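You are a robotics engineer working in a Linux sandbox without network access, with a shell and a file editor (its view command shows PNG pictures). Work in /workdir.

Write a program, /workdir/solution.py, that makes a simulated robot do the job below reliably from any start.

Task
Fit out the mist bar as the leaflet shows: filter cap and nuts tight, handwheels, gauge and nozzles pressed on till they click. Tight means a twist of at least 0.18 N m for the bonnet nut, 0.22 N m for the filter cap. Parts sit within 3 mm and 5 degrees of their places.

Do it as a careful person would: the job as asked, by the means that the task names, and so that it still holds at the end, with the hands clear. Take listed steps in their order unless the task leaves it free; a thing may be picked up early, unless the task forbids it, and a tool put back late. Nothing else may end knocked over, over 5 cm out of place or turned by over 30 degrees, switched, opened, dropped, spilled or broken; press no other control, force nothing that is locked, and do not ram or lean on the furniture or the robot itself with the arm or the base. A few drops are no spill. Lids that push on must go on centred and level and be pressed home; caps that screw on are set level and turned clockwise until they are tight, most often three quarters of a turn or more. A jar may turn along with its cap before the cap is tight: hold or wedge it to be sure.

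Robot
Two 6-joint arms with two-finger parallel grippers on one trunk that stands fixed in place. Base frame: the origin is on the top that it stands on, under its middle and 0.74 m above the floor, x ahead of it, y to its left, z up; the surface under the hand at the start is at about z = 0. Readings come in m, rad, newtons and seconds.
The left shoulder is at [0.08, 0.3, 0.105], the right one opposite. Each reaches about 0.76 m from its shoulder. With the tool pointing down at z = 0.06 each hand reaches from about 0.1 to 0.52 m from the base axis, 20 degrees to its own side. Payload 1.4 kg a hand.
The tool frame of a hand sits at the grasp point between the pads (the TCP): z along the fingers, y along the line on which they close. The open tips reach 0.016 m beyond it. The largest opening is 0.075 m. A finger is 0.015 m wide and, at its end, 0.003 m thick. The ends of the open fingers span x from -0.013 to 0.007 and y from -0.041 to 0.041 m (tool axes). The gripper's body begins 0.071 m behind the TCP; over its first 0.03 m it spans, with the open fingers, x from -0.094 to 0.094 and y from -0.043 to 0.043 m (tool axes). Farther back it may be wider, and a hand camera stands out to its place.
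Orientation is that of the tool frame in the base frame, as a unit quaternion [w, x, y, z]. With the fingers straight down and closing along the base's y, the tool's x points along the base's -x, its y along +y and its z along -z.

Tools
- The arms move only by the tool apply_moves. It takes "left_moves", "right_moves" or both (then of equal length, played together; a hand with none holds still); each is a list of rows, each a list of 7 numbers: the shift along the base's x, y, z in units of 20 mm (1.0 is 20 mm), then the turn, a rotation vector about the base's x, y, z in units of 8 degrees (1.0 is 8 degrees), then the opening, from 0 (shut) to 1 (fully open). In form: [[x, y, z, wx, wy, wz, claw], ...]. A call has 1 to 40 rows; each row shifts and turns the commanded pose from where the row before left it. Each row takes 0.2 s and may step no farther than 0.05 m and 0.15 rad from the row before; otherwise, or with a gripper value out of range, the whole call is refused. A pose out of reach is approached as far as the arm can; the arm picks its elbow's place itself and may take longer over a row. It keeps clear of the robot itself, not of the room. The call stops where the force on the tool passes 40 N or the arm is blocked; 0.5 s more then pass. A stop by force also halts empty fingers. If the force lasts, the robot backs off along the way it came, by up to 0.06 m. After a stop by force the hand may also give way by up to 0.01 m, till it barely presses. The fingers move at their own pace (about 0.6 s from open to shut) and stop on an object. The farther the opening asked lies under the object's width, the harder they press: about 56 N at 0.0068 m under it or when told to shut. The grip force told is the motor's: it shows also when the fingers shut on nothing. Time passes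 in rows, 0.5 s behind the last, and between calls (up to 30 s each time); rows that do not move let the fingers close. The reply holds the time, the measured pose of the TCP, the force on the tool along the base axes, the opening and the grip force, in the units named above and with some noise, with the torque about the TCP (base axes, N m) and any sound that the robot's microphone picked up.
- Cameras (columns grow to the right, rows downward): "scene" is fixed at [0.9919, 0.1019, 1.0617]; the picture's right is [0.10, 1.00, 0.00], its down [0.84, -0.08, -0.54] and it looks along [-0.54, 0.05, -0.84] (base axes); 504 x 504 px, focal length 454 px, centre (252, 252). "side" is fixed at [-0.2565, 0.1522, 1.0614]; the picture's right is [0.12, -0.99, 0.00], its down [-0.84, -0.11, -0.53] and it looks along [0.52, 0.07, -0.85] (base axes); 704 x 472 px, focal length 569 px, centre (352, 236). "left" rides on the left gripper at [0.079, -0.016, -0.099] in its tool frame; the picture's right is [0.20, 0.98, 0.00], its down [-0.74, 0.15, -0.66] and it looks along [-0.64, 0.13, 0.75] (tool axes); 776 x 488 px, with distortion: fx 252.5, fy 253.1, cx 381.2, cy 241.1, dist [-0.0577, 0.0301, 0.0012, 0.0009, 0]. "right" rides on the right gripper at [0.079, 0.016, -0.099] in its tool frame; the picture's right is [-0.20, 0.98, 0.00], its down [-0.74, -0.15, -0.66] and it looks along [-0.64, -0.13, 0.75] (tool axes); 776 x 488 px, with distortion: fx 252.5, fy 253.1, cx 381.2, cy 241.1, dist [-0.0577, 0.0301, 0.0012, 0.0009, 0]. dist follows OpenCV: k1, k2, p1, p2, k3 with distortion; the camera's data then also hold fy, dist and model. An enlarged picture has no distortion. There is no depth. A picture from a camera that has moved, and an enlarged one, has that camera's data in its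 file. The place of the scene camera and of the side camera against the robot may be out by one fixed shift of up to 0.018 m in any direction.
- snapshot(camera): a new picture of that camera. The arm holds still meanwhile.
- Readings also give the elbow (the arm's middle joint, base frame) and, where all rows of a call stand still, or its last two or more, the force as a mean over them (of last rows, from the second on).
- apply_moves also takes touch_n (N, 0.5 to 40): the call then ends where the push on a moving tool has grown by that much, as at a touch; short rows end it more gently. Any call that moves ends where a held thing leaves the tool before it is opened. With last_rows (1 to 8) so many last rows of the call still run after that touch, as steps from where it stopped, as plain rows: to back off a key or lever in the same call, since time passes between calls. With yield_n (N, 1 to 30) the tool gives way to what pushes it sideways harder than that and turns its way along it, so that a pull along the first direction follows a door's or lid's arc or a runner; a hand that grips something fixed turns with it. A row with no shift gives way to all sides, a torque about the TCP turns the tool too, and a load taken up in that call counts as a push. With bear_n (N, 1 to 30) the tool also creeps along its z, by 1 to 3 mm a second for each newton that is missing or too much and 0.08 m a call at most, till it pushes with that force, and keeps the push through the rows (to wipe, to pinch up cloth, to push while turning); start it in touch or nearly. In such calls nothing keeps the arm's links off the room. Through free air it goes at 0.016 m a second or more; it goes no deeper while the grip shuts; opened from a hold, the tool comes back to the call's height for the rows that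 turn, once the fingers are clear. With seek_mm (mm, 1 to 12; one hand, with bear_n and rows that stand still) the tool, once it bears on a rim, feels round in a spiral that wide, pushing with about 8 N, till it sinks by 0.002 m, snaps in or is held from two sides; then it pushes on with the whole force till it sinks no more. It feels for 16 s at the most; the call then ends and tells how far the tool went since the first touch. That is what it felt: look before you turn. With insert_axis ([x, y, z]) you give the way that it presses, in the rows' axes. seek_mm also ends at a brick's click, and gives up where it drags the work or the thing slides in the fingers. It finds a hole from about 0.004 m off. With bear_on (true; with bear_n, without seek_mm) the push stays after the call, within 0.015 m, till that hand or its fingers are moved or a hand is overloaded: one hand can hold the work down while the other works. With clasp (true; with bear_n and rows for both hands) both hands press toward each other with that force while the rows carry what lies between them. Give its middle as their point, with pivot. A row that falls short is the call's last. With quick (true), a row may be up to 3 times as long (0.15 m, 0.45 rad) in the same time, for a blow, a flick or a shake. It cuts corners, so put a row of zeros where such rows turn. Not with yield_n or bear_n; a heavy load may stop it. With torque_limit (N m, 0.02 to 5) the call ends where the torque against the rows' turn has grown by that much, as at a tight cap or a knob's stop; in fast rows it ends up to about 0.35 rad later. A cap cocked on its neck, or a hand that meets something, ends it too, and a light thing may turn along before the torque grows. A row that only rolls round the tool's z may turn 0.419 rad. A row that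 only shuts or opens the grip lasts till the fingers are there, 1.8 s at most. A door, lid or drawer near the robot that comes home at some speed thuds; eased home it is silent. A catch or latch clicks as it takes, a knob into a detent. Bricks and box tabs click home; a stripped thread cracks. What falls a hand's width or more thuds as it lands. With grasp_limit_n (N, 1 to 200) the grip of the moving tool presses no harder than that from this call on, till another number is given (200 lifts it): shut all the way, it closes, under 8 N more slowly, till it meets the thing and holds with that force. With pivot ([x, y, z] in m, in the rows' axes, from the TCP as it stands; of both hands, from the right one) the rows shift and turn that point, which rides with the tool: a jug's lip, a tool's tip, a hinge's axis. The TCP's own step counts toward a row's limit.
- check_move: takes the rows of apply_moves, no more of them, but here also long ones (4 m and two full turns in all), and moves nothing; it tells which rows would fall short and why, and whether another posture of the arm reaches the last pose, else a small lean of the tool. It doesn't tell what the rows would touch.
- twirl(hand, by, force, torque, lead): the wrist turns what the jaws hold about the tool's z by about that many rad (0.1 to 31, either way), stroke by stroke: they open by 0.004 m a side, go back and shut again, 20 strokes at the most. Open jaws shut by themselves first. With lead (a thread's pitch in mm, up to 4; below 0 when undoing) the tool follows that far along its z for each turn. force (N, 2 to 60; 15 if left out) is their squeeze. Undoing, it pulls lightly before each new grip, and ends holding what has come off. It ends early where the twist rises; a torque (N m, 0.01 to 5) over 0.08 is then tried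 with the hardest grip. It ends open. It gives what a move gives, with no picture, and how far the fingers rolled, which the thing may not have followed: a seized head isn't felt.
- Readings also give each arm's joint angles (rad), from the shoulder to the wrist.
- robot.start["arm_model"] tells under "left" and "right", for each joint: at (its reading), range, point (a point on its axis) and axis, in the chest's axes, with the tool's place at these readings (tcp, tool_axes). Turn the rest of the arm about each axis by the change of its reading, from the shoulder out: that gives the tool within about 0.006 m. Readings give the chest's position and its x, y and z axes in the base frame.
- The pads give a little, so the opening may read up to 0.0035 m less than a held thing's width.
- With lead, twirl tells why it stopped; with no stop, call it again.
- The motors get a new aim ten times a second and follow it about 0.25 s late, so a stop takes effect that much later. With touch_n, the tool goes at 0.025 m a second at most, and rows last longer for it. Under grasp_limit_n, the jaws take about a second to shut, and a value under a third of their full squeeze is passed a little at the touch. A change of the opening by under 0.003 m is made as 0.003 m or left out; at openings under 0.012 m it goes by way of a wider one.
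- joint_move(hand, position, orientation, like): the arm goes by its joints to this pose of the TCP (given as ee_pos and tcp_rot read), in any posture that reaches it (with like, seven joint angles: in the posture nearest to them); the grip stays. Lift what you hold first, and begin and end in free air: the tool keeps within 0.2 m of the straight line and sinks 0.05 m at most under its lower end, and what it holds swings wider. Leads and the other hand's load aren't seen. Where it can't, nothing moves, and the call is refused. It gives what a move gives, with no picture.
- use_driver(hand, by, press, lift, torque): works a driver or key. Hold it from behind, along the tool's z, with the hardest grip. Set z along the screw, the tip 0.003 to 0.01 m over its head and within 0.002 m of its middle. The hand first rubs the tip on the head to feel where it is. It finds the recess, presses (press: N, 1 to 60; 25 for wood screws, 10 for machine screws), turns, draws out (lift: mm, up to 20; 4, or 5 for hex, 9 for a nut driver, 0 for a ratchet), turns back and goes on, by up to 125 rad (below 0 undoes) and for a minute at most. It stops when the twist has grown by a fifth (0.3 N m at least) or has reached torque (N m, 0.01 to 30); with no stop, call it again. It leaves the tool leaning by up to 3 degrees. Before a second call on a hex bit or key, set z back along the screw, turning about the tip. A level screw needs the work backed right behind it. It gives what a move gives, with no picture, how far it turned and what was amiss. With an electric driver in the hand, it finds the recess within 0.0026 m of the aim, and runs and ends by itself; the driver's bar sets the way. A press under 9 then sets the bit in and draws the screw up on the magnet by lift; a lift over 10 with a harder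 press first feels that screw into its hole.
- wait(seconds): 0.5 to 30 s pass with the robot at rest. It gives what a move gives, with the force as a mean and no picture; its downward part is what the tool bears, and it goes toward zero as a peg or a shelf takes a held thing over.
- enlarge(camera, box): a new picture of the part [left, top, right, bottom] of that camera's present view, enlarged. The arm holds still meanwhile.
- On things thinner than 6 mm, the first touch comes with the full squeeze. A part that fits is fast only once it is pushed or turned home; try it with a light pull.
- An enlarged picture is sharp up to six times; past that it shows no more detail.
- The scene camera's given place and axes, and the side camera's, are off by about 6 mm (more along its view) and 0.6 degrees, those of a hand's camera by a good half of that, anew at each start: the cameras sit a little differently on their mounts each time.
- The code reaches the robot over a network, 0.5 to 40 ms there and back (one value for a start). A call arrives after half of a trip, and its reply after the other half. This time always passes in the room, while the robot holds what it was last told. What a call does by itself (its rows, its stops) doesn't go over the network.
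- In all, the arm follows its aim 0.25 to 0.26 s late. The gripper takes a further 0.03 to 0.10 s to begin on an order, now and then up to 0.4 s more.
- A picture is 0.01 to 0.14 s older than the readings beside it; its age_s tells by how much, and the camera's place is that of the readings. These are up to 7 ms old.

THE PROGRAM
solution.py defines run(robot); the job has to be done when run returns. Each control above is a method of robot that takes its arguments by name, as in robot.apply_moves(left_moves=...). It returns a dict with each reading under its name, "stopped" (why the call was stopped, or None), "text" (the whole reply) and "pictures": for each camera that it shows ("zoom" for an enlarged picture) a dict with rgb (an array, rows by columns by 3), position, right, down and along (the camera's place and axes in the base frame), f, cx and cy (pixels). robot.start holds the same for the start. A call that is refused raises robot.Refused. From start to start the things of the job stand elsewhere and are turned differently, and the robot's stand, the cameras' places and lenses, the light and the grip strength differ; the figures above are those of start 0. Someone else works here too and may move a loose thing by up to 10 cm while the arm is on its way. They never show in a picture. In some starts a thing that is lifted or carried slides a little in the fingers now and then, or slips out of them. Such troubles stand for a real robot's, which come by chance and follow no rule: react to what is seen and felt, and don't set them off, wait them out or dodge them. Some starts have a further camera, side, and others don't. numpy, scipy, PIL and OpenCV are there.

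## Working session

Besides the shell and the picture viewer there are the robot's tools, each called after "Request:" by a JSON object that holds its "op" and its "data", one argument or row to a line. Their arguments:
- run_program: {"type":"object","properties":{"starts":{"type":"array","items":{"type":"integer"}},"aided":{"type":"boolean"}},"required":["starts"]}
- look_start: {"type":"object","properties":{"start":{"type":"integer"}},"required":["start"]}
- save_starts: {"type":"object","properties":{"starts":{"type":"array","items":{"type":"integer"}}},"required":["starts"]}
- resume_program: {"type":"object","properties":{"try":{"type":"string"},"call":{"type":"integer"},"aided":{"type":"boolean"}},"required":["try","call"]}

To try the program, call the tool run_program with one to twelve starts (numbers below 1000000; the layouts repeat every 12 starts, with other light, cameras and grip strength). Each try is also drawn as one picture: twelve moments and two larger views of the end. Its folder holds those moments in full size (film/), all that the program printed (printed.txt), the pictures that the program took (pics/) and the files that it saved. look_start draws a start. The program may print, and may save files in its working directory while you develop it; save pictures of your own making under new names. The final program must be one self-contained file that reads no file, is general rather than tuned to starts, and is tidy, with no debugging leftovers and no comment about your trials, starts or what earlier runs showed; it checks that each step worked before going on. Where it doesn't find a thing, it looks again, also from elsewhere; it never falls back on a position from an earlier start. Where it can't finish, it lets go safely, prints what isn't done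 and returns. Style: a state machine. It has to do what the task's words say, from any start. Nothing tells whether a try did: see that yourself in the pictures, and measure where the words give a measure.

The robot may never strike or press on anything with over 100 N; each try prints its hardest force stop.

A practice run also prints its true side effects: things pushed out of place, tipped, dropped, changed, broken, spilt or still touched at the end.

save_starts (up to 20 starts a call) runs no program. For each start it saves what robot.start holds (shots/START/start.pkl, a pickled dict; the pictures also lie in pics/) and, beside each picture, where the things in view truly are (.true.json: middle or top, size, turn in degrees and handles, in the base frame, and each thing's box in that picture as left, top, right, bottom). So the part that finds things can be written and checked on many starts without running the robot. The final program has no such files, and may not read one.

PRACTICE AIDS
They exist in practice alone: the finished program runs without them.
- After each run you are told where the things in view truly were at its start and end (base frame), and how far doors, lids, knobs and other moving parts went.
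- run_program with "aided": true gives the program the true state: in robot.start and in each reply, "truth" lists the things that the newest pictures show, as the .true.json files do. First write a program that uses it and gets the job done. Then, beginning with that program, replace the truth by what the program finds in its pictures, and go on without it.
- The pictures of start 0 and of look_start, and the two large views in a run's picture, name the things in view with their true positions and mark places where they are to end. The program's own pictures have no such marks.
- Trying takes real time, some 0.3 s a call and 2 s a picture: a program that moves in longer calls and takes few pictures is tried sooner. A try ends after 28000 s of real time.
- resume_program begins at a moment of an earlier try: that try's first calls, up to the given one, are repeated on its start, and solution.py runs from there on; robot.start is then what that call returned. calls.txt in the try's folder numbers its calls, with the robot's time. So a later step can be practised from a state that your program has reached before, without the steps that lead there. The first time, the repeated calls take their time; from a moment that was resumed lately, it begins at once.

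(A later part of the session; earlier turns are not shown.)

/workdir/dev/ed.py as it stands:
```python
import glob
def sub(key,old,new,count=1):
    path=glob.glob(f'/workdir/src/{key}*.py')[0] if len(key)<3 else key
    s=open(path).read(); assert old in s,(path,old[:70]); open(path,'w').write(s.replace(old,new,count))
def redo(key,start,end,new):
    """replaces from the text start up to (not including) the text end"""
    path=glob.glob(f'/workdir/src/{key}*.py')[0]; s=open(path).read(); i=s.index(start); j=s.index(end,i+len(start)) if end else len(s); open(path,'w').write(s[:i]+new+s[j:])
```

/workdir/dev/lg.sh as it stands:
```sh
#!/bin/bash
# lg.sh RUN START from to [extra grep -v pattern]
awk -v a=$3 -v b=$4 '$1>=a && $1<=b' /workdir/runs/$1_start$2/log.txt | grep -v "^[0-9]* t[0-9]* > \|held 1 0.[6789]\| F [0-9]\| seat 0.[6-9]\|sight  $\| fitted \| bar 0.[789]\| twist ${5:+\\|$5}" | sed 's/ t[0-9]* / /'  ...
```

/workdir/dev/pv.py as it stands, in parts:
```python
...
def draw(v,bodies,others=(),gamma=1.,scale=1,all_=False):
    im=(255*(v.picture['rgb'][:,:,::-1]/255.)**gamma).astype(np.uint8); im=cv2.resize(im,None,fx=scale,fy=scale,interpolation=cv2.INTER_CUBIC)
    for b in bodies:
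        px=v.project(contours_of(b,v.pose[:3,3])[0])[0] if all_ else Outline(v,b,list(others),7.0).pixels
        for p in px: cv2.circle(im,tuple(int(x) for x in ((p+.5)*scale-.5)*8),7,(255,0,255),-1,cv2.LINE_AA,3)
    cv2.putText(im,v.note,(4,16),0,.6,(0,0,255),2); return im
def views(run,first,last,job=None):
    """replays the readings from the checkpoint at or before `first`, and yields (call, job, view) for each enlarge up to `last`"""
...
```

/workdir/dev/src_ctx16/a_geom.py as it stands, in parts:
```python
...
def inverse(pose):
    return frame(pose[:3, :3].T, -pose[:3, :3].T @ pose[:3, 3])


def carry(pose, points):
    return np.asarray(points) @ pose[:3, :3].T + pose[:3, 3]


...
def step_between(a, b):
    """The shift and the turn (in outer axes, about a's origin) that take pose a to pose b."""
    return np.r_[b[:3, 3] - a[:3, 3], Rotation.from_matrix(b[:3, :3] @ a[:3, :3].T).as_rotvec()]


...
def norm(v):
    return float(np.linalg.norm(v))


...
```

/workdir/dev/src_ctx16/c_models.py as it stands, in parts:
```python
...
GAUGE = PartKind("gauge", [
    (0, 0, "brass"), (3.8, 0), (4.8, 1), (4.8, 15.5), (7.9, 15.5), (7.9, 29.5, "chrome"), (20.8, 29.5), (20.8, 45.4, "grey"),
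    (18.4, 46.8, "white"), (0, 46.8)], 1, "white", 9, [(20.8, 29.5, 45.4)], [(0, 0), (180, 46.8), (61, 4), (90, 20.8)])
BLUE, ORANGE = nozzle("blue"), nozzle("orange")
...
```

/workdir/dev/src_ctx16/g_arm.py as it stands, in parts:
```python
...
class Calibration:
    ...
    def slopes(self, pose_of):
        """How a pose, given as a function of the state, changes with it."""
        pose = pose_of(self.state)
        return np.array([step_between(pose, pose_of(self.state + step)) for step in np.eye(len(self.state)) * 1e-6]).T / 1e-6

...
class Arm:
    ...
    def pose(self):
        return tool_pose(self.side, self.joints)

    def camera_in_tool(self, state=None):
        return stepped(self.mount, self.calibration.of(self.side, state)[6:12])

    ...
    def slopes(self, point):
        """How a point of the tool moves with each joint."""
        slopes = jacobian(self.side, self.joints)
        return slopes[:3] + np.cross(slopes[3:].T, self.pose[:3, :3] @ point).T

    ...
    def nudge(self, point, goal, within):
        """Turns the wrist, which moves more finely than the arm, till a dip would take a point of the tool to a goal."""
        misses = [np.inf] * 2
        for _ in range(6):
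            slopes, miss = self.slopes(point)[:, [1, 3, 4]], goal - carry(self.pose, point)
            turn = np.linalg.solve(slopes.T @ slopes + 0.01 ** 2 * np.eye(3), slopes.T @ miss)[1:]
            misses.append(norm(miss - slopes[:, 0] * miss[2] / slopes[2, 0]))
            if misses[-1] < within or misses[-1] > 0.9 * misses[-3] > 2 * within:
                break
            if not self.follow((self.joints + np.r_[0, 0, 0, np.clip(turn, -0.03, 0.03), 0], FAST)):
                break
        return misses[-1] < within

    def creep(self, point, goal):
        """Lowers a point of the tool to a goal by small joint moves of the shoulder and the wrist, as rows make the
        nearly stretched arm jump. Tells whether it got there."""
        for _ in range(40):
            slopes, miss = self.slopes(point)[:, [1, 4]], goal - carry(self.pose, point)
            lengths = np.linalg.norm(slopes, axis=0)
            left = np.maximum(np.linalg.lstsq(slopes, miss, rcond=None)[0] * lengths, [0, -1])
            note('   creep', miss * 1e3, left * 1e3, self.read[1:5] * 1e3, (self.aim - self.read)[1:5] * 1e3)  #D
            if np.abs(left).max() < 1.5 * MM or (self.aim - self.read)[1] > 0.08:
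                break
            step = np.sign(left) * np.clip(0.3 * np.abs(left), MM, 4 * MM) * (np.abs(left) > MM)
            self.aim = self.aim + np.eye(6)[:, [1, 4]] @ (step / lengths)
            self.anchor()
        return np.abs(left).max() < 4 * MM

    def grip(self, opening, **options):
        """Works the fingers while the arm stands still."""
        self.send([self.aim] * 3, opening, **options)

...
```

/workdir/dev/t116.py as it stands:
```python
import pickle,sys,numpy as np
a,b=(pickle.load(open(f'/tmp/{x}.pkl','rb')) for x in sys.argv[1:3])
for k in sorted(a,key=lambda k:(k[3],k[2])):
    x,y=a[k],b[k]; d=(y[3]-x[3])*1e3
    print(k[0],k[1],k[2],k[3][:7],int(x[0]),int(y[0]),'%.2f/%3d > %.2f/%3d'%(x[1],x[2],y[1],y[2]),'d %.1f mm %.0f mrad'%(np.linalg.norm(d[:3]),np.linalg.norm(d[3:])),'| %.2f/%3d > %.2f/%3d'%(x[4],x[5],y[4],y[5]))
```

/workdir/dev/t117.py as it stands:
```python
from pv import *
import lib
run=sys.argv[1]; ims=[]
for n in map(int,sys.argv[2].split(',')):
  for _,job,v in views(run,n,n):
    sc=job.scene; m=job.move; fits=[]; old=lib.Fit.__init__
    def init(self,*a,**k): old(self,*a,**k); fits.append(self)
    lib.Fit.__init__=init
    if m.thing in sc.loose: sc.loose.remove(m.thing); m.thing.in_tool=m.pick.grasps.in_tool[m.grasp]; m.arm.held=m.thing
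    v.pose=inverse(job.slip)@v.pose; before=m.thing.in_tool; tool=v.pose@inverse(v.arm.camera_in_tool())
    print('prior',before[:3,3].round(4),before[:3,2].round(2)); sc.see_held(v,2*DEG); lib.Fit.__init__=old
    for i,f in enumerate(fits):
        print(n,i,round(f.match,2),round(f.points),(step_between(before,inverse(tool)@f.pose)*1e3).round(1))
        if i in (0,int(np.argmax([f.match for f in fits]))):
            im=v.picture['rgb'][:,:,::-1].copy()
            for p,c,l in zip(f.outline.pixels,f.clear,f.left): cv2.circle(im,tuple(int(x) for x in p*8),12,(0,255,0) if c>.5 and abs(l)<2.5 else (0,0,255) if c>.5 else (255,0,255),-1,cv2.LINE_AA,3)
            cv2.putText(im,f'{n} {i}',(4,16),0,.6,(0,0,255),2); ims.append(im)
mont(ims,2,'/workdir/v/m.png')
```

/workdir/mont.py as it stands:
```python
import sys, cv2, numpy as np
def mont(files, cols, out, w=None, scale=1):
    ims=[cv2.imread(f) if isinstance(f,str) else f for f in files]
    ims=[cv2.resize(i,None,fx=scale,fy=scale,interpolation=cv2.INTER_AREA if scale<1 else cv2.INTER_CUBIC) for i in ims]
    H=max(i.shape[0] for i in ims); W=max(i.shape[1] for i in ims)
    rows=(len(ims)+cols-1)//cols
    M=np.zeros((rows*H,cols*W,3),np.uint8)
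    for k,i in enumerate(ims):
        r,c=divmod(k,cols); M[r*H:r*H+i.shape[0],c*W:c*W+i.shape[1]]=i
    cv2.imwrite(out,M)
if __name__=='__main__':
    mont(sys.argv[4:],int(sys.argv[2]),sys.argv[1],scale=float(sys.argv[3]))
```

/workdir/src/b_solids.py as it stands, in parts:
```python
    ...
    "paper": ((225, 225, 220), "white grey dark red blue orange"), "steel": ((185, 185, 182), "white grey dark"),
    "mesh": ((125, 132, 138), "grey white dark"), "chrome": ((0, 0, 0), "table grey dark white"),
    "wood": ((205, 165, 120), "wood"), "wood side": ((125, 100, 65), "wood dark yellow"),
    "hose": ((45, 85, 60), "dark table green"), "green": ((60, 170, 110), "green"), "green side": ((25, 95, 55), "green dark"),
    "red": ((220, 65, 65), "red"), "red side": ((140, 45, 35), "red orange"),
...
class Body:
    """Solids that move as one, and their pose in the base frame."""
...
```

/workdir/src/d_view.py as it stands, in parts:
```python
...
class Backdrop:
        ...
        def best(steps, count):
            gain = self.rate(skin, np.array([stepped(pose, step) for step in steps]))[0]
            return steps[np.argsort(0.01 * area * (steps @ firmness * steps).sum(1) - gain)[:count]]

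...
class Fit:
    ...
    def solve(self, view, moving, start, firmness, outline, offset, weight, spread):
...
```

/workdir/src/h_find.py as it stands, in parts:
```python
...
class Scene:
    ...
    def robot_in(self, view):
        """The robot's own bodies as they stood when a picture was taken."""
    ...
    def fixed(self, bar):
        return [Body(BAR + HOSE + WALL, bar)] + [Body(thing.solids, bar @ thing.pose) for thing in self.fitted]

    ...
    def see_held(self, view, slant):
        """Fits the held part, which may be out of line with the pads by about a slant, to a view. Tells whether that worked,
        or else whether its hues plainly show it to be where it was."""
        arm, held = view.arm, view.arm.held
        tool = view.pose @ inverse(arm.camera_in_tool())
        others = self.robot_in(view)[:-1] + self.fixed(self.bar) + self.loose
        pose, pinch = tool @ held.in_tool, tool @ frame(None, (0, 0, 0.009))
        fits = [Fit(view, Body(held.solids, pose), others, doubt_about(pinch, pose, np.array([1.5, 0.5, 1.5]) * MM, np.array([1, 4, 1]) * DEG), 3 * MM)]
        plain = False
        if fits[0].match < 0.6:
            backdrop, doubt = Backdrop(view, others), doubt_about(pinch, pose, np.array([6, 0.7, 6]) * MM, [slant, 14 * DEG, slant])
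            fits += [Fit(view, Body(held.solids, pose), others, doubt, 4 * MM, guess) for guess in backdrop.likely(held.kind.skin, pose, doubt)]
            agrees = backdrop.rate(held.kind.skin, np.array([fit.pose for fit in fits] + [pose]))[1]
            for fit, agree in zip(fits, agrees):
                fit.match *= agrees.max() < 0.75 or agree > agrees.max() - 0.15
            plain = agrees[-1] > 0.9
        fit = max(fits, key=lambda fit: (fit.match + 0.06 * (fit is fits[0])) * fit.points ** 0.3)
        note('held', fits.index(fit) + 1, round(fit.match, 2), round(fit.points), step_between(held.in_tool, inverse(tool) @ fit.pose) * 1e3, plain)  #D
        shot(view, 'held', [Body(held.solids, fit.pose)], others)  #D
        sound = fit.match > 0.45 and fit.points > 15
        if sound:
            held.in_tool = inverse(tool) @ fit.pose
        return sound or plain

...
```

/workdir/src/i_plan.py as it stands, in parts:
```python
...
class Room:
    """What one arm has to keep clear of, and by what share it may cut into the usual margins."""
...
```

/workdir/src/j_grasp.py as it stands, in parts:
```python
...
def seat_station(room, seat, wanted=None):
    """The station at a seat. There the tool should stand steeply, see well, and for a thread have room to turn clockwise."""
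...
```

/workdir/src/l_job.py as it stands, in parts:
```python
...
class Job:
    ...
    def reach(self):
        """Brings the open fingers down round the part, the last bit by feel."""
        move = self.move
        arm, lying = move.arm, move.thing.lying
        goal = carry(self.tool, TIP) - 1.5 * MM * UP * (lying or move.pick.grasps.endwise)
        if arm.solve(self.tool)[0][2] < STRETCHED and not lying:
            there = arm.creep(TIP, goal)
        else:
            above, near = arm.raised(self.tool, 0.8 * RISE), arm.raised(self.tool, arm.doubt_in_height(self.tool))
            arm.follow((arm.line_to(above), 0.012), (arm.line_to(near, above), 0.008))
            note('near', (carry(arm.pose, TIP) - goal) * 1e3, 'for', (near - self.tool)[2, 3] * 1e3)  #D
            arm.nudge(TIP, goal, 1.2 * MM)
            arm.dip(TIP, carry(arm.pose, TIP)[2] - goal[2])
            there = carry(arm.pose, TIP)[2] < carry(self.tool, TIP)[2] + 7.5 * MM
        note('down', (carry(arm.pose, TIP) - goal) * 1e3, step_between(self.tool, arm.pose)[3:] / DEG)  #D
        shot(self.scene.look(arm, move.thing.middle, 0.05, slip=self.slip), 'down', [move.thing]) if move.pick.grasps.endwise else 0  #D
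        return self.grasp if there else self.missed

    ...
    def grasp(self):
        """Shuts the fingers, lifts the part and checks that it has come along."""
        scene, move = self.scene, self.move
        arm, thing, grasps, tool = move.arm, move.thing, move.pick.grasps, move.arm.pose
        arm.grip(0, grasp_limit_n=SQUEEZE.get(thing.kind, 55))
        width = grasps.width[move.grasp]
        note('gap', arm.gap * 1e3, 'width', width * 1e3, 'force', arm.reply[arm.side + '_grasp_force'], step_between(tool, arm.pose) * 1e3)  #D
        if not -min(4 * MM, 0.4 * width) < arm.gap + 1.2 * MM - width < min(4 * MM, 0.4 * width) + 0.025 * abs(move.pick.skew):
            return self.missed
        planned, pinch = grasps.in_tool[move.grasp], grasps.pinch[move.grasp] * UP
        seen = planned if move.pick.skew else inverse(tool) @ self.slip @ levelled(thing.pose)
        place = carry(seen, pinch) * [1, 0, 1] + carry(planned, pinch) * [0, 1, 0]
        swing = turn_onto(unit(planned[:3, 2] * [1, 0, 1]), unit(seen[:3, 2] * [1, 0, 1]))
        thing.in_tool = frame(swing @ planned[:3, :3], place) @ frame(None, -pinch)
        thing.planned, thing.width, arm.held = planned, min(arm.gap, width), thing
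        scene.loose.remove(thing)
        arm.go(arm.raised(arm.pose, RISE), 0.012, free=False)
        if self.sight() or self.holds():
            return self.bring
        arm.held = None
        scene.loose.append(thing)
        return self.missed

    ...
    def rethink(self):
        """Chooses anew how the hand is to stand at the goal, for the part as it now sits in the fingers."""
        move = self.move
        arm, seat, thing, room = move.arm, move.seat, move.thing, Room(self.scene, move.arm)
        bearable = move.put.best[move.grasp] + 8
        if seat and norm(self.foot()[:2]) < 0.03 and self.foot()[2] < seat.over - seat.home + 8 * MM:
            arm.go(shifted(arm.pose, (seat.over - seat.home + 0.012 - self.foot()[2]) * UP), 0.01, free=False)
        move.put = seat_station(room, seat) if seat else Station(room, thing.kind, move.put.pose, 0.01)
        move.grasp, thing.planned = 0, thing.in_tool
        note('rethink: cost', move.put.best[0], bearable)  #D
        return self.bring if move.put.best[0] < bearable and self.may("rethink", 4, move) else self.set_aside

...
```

View /workdir/v/m.png

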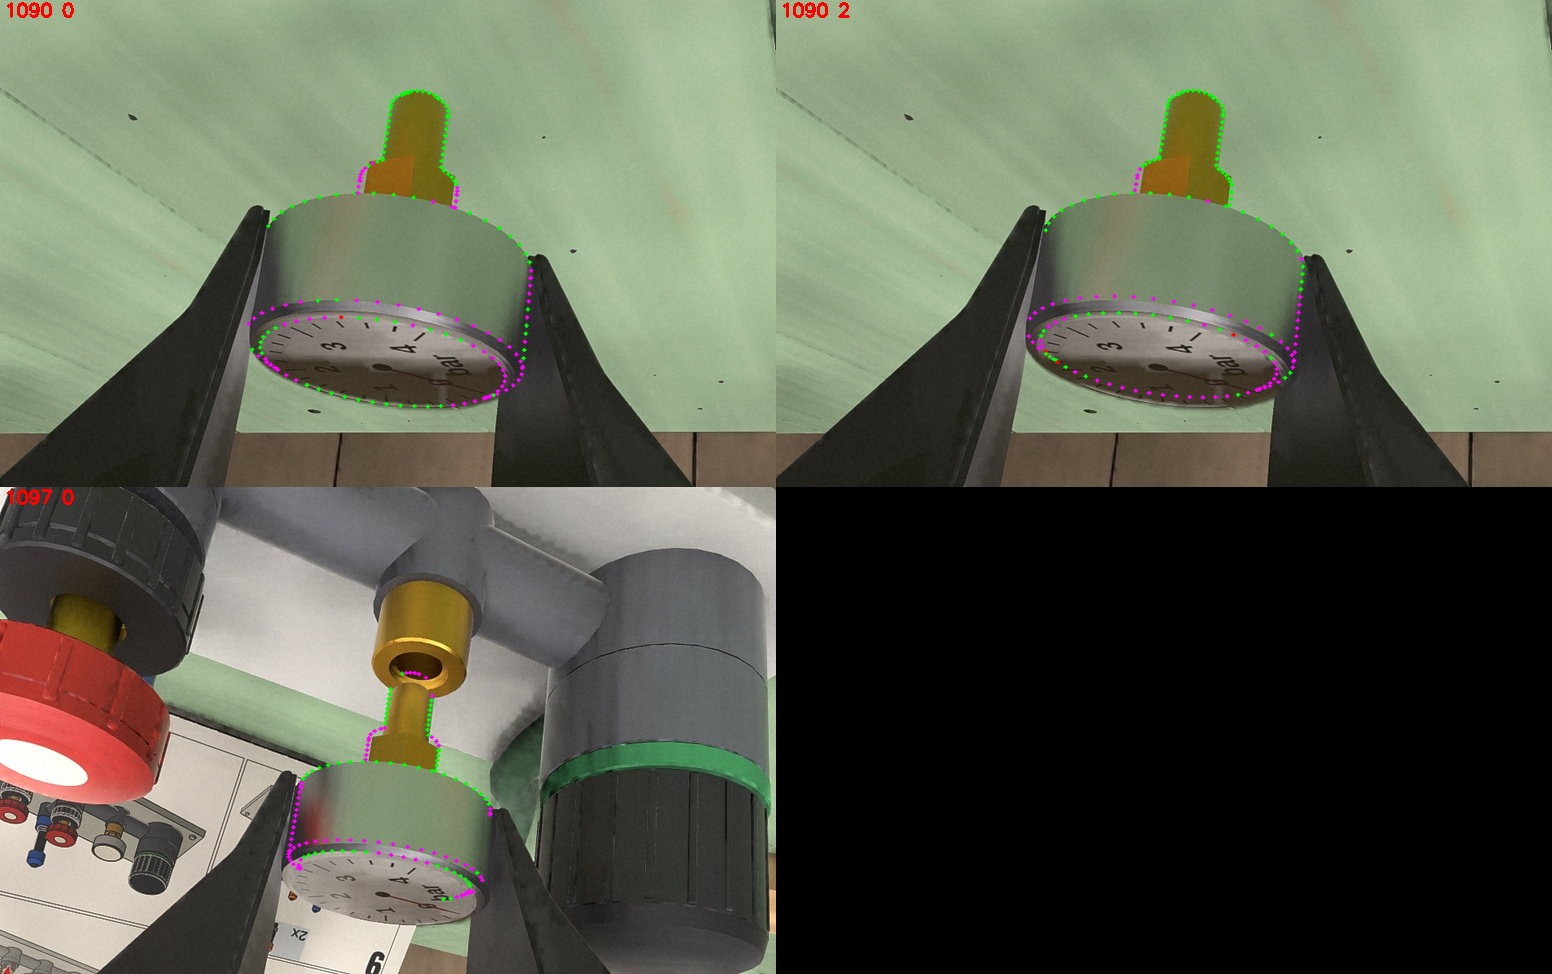

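```bash
cd /workdir; cat > /tmp/e3.py <<'E'
from ed import *
sub('c','''(20.8, 29.5), (20.8, 45.4, "grey"),
    (18.4, 46.8, "white"), (0, 46.8)]''','''(20.8, 29.5), (20.8, 45.4),
    (18.4, 46.8, "dial"), (0, 46.8)]''')
sub('b','''"table grey dark white"),
''','''"table grey dark white"),
    "dial": ((0, 0, 0), "white grey"),
''')
E
cd dev; python t115.py mid gauge 3; cd ..; PYTHONPATH=dev python /tmp/e3.py; cd dev; python t115.py new gauge 3; python t116.py mid new | cut -c1-62;  python t117.py 045_start43 1090,1097
```

```text
36 1227 again gauge 1 1 0.78/107 > 0.87/ 70 d 0.1 mm 4 mrad | 
36 1266 again gauge 0 1 0.37/ 52 > 0.58/ 40 d 2.0 mm 254 mrad 
37 1180 again gauge 1 1 0.63/ 79 > 0.67/ 40 d 4.6 mm 6 mrad | 
38 1022 again gauge 1 1 0.73/116 > 0.75/ 78 d 0.1 mm 2 mrad | 
39 959 again gauge 1 1 0.63/ 80 > 0.48/ 28 d 1.3 mm 1 mrad | 0
40 1030 again gauge 1 1 0.64/ 95 > 0.53/ 43 d 3.5 mm 44 mrad |
41 1089 again gauge 1 1 0.67/ 93 > 0.63/ 64 d 0.3 mm 6 mrad | 
42 1015 again gauge 1 1 0.72/103 > 0.58/ 44 d 0.3 mm 5 mrad | 
43 1081 again gauge 1 1 0.78/125 > 0.77/ 83 d 0.1 mm 4 mrad | 
43 1146 again gauge 0 1 0.40/ 54 > 0.49/ 32 d 3.8 mm 196 mrad 
44 979 again gauge 1 1 0.67/ 93 > 0.70/ 54 d 0.5 mm 2 mrad | 0
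45 1005 again gauge 1 1 0.54/ 73 > 0.63/ 44 d 1.9 mm 4 mrad | 
47 1113 again gauge 0 1 0.39/ 54 > 0.52/ 36 d 7.9 mm 4 mrad | 
47 1123 again gauge 1 1 0.48/ 66 > 0.56/ 40 d 0.7 mm 12 mrad |
47 1137 again gauge 1 1 0.57/ 82 > 0.55/ 49 d 1.6 mm 97 mrad |
36 1279 held gauge 1 1 0.71/ 95 > 0.75/ 56 d 1.2 mm 5 mrad | 0
37 1194 held gauge 1 1 0.72/ 88 > 0.81/ 46 d 0.1 mm 4 mrad | 0
38 1044 held gauge 1 1 0.79/122 > 0.83/ 87 d 0.2 mm 2 mrad | 0
39 974 held gauge 1 1 0.72/ 85 > 0.80/ 46 d 0.6 mm 12 mrad | 0
40 1043 held gauge 1 1 0.68/ 98 > 0.76/ 68 d 0.7 mm 21 mrad | 
41 1100 held gauge 1 1 0.83/128 > 0.88/ 94 d 0.8 mm 4 mrad | 0
42 1035 held gauge 1 1 0.65/102 > 0.61/ 64 d 0.4 mm 6 mrad | 0
43 1093 held gauge 1 1 0.50/ 71 > 0.56/ 65 d 7.4 mm 66 mrad | 
44 987 held gauge 1 1 0.63/ 81 > 0.61/ 68 d 0.4 mm 6 mrad | 0.
45 1018 held gauge 1 1 0.83/112 > 0.88/ 65 d 0.2 mm 2 mrad | 0
prior [0.0181 0.     0.0393] [-0.5   0.   -0.87]
1090 0 0.69 84 [ -1.4   0.9  -2.8 -27.6   1.8  15.9]
prior [0.0159 0.0013 0.0456] [-0.6  -0.01 -0.8 ]
1097 0 0.48 51 [ -0.9   0.5   1.3 -10.1  -6.7   7. ]
1097 1 0.0 43 [ -3.8   0.3  -4.5 -17.3  -5.   37.9]
1097 2 0.42 45 [  3.4   0.6  -0.4 -15.5  88.8  39.1]
1097 3 0.42 47 [  3.3   0.6  -0.3 -15.2  87.5  38.2]
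```

```bash
cd /workdir; cat > /tmp/e3.py <<'E'
from ed import *
sub('c','''(18.4, 46.8, "dial")''','''(18.4, 46.8, "white")''')
sub('b','''    "dial": ((0, 0, 0), "white grey"),
''','')
E
PYTHONPATH=dev python /tmp/e3.py; cd dev; python t115.py new gauge 3; python t116.py mid new | cut -c1-62;  python t117.py 045_start43 1090,1097
```

```text
36 1227 again gauge 1 1 0.78/107 > 0.91/105 d 0.1 mm 1 mrad | 
36 1266 again gauge 0 1 0.37/ 52 > 0.50/ 60 d 1.1 mm 16 mrad |
37 1180 again gauge 1 1 0.63/ 79 > 0.81/ 88 d 0.2 mm 4 mrad | 
38 1022 again gauge 1 1 0.73/116 > 0.82/113 d 0.4 mm 2 mrad | 
39 959 again gauge 1 1 0.63/ 80 > 0.73/ 78 d 0.5 mm 3 mrad | 0
40 1030 again gauge 1 1 0.64/ 95 > 0.69/ 90 d 0.0 mm 5 mrad | 
41 1089 again gauge 1 1 0.67/ 93 > 0.75/103 d 0.3 mm 2 mrad | 
42 1015 again gauge 1 1 0.72/103 > 0.73/ 92 d 0.2 mm 4 mrad | 
43 1081 again gauge 1 1 0.78/125 > 0.83/117 d 0.0 mm 2 mrad | 
43 1146 again gauge 0 1 0.40/ 54 > 0.35/ 38 d 6.4 mm 288 mrad 
44 979 again gauge 1 1 0.67/ 93 > 0.72/ 83 d 0.2 mm 3 mrad | 0
45 1005 again gauge 1 1 0.54/ 73 > 0.68/ 80 d 0.1 mm 3 mrad | 
47 1113 again gauge 0 1 0.39/ 54 > 0.55/ 66 d 7.0 mm 6 mrad | 
47 1123 again gauge 1 1 0.48/ 66 > 0.68/ 81 d 1.5 mm 17 mrad |
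47 1137 again gauge 1 1 0.57/ 82 > 0.71/ 93 d 0.5 mm 5 mrad | 
36 1279 held gauge 1 1 0.71/ 95 > 0.82/ 95 d 0.1 mm 3 mrad | 0
37 1194 held gauge 1 1 0.72/ 88 > 0.75/ 79 d 0.1 mm 2 mrad | 0
38 1044 held gauge 1 1 0.79/122 > 0.79/106 d 0.0 mm 1 mrad | 0
39 974 held gauge 1 1 0.72/ 85 > 0.80/ 85 d 0.1 mm 1 mrad | 0.
40 1043 held gauge 1 1 0.68/ 98 > 0.77/ 99 d 0.0 mm 2 mrad | 0
41 1100 held gauge 1 1 0.83/128 > 0.91/123 d 0.1 mm 0 mrad | 0
42 1035 held gauge 1 1 0.65/102 > 0.70/ 98 d 0.1 mm 2 mrad | 0
43 1093 held gauge 1 1 0.50/ 71 > 0.59/ 70 d 2.8 mm 90 mrad | 
44 987 held gauge 1 1 0.63/ 81 > 0.61/ 68 d 0.4 mm 6 mrad | 0.
45 1018 held gauge 1 1 0.83/112 > 0.93/108 d 0.0 mm 1 mrad | 0
prior [0.0181 0.     0.0393] [-0.5   0.   -0.87]
1090 0 0.58 88 [ -2.    1.   -1.3 -22.7  -4.2  13. ]
1090 1 0.6 91 [ -3.    1.3   1.3 -30.1  22.7  18. ]
1090 2 0.36 48 [  2.5   0.2 -10.3  -3.6 319.   -3.1]
1090 3 0.61 94 [ -2.    1.1  -1.4 -27.2   7.   15.8]
prior [0.0159 0.0013 0.0456] [-0.6  -0.01 -0.8 ]
1097 0 0.52 58 [-0.9  0.5  1.3 -6.2 -5.6  2.2]
1097 1 0.0 37 [ 1.2  0.2 -4.5 -8.4 95.6 33.4]
1097 2 0.45 51 [  3.5   0.6   0.5 -14.2 107.5  32.2]
1097 3 0.5 58 [ 0.   0.4  1.5 -6.7 23.3 -1. ]
```

```bash
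cd /workdir; PYTHONPATH=dev python - <<'E'
from ed import *
sub('h','0.06 * (fit is fits[0])','0.1 * (fit is fits[0])')
E
dev/lg.sh 045 36 114 200 | grep -a -v "short \| again " | cut -c1-125 | head -44; cd dev; cat > t118.py <<'E'
from pv import *
for _,job,v in views('045_start36',137,137):
    sc=job.scene; m=job.move
    sc.loose.remove(m.thing); m.thing.in_tool=before=m.pick.grasps.in_tool[m.grasp]; m.arm.held=m.thing
    v.pose=inverse(job.slip)@v.pose; print(sc.see_held(v,15*DEG),(step_between(before,m.thing.in_tool)*1e3).round(1),'was',m.put.best[m.grasp])
    for slack in (0,.3,.6,1): print(slack,seat_station(Room(sc,m.arm,slack=slack),m.seat).best)
    cv2.imwrite('/workdir/v/m.png',draw(v,[Body(m.thing.solids,v.pose@inverse(v.arm.camera_in_tool())@m.thing.in_tool)],sc.robot_in(v)[:2]+sc.fixed(sc.bar)))
E
python t118.py
```

```text
116 INSPECT filter screen felt True seen True [-0.2 -0.2 -0.1] [-0.1 0.5] TRUE [1. 1.] z[ 40. 102.] yaw -134.0 tilt 0
116 FITTED filter screen
116 MOVE sealing ring [747.7 309.3 31. ] left tilt 54 h [0. 25.4 3. ] skew 0 cost 4.75 seat [-135.  0. 66.2]
120 seen [1.5 2.6 0.1] slip [0. 0. -3.7] arm off [0.6 -1.8 6.8 -5. -19.1 -1.2]
132    dip 8.58 left 1.21 gave 2.73 calls 9 lead 1.23
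133 ring tip [1.6 -4.1 -1.1] moved [0.3 -0.4 0.6]
135 gap 4.3 width 4.6 force 22.3 [-0.2 -0. -0.7 -0.1 0.9 0. ]
137 held 2 0.49 15 [0.5 -0.3 -0.6 39.3 11.1 -27.2] True
137 rethink: cost inf 11.9
137 SET ASIDE
137 LEAVE
141 LOOSEN
142 MOVE sealing ring [760.9 312.2 25.8] left tilt 72 h [0. 25.4 3. ] skew 0 cost 13.6 seat [-135.  0. 66.2]
146 seen [0.2 -0.8 2. ] slip [0. 0. -0.] arm off [-1. 1.9 -7. -13.6 57. -2.9]
157    dip 10.6 left 4.09 gave 1.81 calls 7 lead 1.18
158 ring tip [-0.4 -1. 1.2] moved [0.4 0.3 -0.6]
160 gap 3.9 width 4.6 force 23.2 [0.2 -0.1 0.5 -0.3 -1.2 -0.8]
162 held 1 0.3 8 [1.5 0. 2.1 -5.1 -70.9 6.4] False
164 bar None None slip [0. 0. -0.]
165 held 3 0.43 23 [8.1 0.5 1.3 100.4 -170.7 57. ] False
165 sight [0.8 0.4 46. -5.1 6.6] TRUE [-5.  1.] z[109. 117.] yaw -93.0 tilt 2
167 sight [-3. 0. 20.3 1.8 -12.5] TRUE [-7. -0.] z[86. 94.] yaw -93.0 tilt 2
168 rethink: cost 5.24 13.7
170 bar 0.59 141 slip [-0.2 0.4 -1.6]
171 held 4 0.93 83 [-3.7 0.7 8.1 -201.8 -23.8 2.7] False
171 sight [1.2 9.1 47.5 62.7 -33.7] TRUE [0. 7.] z[110. 121.] yaw 177.0 tilt 4
171 rethink: cost 3.85 13.2
173 bar None None slip [0. 0. -0.]
174 held 2 0.59 11 [0.8 0.6 1.6 12.7 -34.6 103.5] False
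174 sight [-0.8 1. 47.1 -7. 2.9] TRUE [ 1. -2.] z[107. 119.] yaw -132.0 tilt 4
176 sight [-2.1 0.6 22.7 58.5 27.7] TRUE [ 2. -3.] z[85. 96.] yaw -132.0 tilt 4
178 sight [2. 1. 23.4 -6.4 16.1] TRUE [ 6. -3.] z[88. 95.] yaw -132.0 tilt 0
180 ring over [0.4 0.7 25.1 83.2 84.5] far [0.7 0.7 -0. ] TRUE [ 3. -3.] z[ 86. 101.] yaw -132.0 tilt 7
186    dip 12.8 left 4.61 gave 1.61 calls 6 lead 1.5
187 ring down [0.2 1.5 16.9 73.6 93.1] tip 3.65
192 held 3 0.69 31 [-2.9 -0.9 -1.7 -25. -64. -131.7] False
192 sight [-1. 0.6 20.8 13.2 -17.7] TRUE [ 2. -3.] z[85. 92.] yaw -132.0 tilt 1
196 INSPECT sealing ring felt True seen True [-0.2 0.4 12.2] [9. -21.4] TRUE [ 1. -1.] z[64. 99.] yaw -131.0 tilt 25
199 INSPECT sealing ring felt True seen True [-0.5 -0.7 11.8] [9.2 -22.3] TRUE [ 1. -1.] z[64. 99.] yaw -131.0 tilt 25
True [  -4.7    0.1    4.6  -91.7   39.1 -118.6] was 3.9309801904133757
0 [2.5027]
0.3 [2.5027]
0.6 [2.5027]
1 [2.5027]
```

```bash
cd /workdir; cat > /tmp/e4.py <<'E'
from ed import *
sub('l','''move.thing, Room(self.scene, move.arm)
        bearable = move.put.best[move.grasp] + 8
''','''move.thing, Room(self.scene, move.arm, slack=0.5)
        bearable = move.put.best[move.grasp] + (24 if thing.kind is RING else 8)
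''')
sub('l','''- 1.5 * MM * UP * (lying or move.pick.grasps.endwise)''','''- (4 if move.pick.grasps.endwise else 1.5 * lying) * MM * UP''')
sub('l','''arm.grip(0, grasp_limit_n=SQUEEZE.get(thing.kind, 55))
        width''','''arm.grip(0, grasp_limit_n=30 if grasps.endwise else SQUEEZE.get(thing.kind, 55))
        width''')
sub('g','''            slopes, miss = self.slopes(point)[:, [1, 4]], goal - carry(self.pose, point)
            lengths = np.linalg.norm(slopes, axis=0)
            left = np.maximum(np.linalg.lstsq(slopes, miss, rcond=None)[0] * lengths, [0, -1])
''','''            slopes, miss = self.slopes(point)[:, [1, 3, 4]], goal - carry(self.pose, point)
            lengths = np.linalg.norm(slopes, axis=0)
            left = np.maximum(np.linalg.solve(slopes.T @ slopes + 0.02 ** 2 * np.eye(3), slopes.T @ miss) * lengths, [0, -1, -1])
''')
sub('g','np.eye(6)[:, [1, 4]] @','np.eye(6)[:, [1, 3, 4]] @')
E
PYTHONPATH=dev python /tmp/e4.py; cat dev/resume.py; ls runs/045_start41 | grep -E "^c05[23]"; ls runs/045_start36 | grep -E "^c01[12]"; ls runs/041_start24 | grep -E "^c01" | head -30 | tr '\n' ' '
```

```text
"""go(robot,[(checkpoint, first state or None, stop)...]): picks the checkpoint whose readings match robot.start"""
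from drive import *
def go(robot,cases):
    def gap(c):
        job=ckpt.load('/workdir/runs/'+c[0],None)[0]
        return min(norm(np.subtract(a.reply[a.side+'_ee_pos'],robot.start[a.side+'_ee_pos'])) if a.side+'_ee_pos' in robot.start else 9 for a in job.scene.arms) if 0 else sum(norm(np.subtract(a.reply[a.side+'_ee_pos'],robot.start[a.side+'_ee_pos'])) for a in job.scene.arms if a.side+'_ee_pos' in robot.start)
    path,first,stop=min(cases,key=gap) if 'left_ee_pos' in robot.start else cases[0]
    print(path); drive(robot,resume='/workdir/runs/'+path,setup=first if callable(first) else lambda job:first,stop=stop)
def fitted(kind,n=1,limit=400):
    t=[]
    def stop(job,name):
        if DBG.spy.t: t.append(DBG.spy.t)
        return sum(x.kind is kind for x in job.scene.fitted)>=n or t and t[-1]-t[0]>limit
    return stop
c0529_approach.pkl
c0529_choose.pkl
c0533_aim.pkl
c0534_reach.pkl
c0112_release.pkl
c0115_inspect.pkl
c0116_accept.pkl
c0116_approach.pkl
c0116_choose.pkl
c0119_aim.pkl
c0120_reach_ring.pkl
c0103_grasp.pkl c0106_baulk.pkl c0106_bring.pkl c0106_rethink.pkl c0108_align.pkl c0111_enter.pkl c0125_push_home.pkl c0138_release.pkl c0141_inspect.pkl c0142_accept.pkl c0142_approach.pkl c0142_choose.pkl c0145_aim.pkl c0146_reach_ring.pkl c0159_grasp.pkl c0162_bring.pkl c0162_rethink.pkl c0164_align.pkl c0167_rethink.pkl c0168_leave.pkl c0168_set_aside.pkl c0172_loosen.pkl c0173_look_back.pkl c0177_choose.pkl c0177_search.pkl c0179_choose.pkl c0179_search.pkl c0181_choose.pkl c0181_search.pkl c0183_choose.pkl 
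```

```bash
cd /workdir; ls; wc -l src/*.py; cat solution.py; cat dev/resume.py
```

```text
build.py
dev
mont.py
pics
runs
shots
solution.py
src
start0
v
    89 src/a_geom.py
   162 src/b_solids.py
   113 src/c_models.py
   272 src/d_view.py
    85 src/e_kin.py
    98 src/f_room.py
   331 src/g_arm.py
   409 src/h_find.py
   114 src/i_plan.py
   357 src/j_grasp.py
   117 src/k_survey.py
   633 src/l_job.py
  2780 total
import sys; sys.path.insert(0,'/workdir/dev')
from drive import *
def run(robot): drive(robot,stop=lambda job,name: DBG.spy.t>4000)
"""go(robot,[(checkpoint, first state or None, stop)...]): picks the checkpoint whose readings match robot.start"""
from drive import *
def go(robot,cases):
    def gap(c):
        job=ckpt.load('/workdir/runs/'+c[0],None)[0]
        return min(norm(np.subtract(a.reply[a.side+'_ee_pos'],robot.start[a.side+'_ee_pos'])) if a.side+'_ee_pos' in robot.start else 9 for a in job.scene.arms) if 0 else sum(norm(np.subtract(a.reply[a.side+'_ee_pos'],robot.start[a.side+'_ee_pos'])) for a in job.scene.arms if a.side+'_ee_pos' in robot.start)
    path,first,stop=min(cases,key=gap) if 'left_ee_pos' in robot.start else cases[0]
    print(path); drive(robot,resume='/workdir/runs/'+path,setup=first if callable(first) else lambda job:first,stop=stop)
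def fitted(kind,n=1,limit=400):
    t=[]
    def stop(job,name):
        if DBG.spy.t: t.append(DBG.spy.t)
        return sum(x.kind is kind for x in job.scene.fitted)>=n or t and t[-1]-t[0]>limit
    return stop
```

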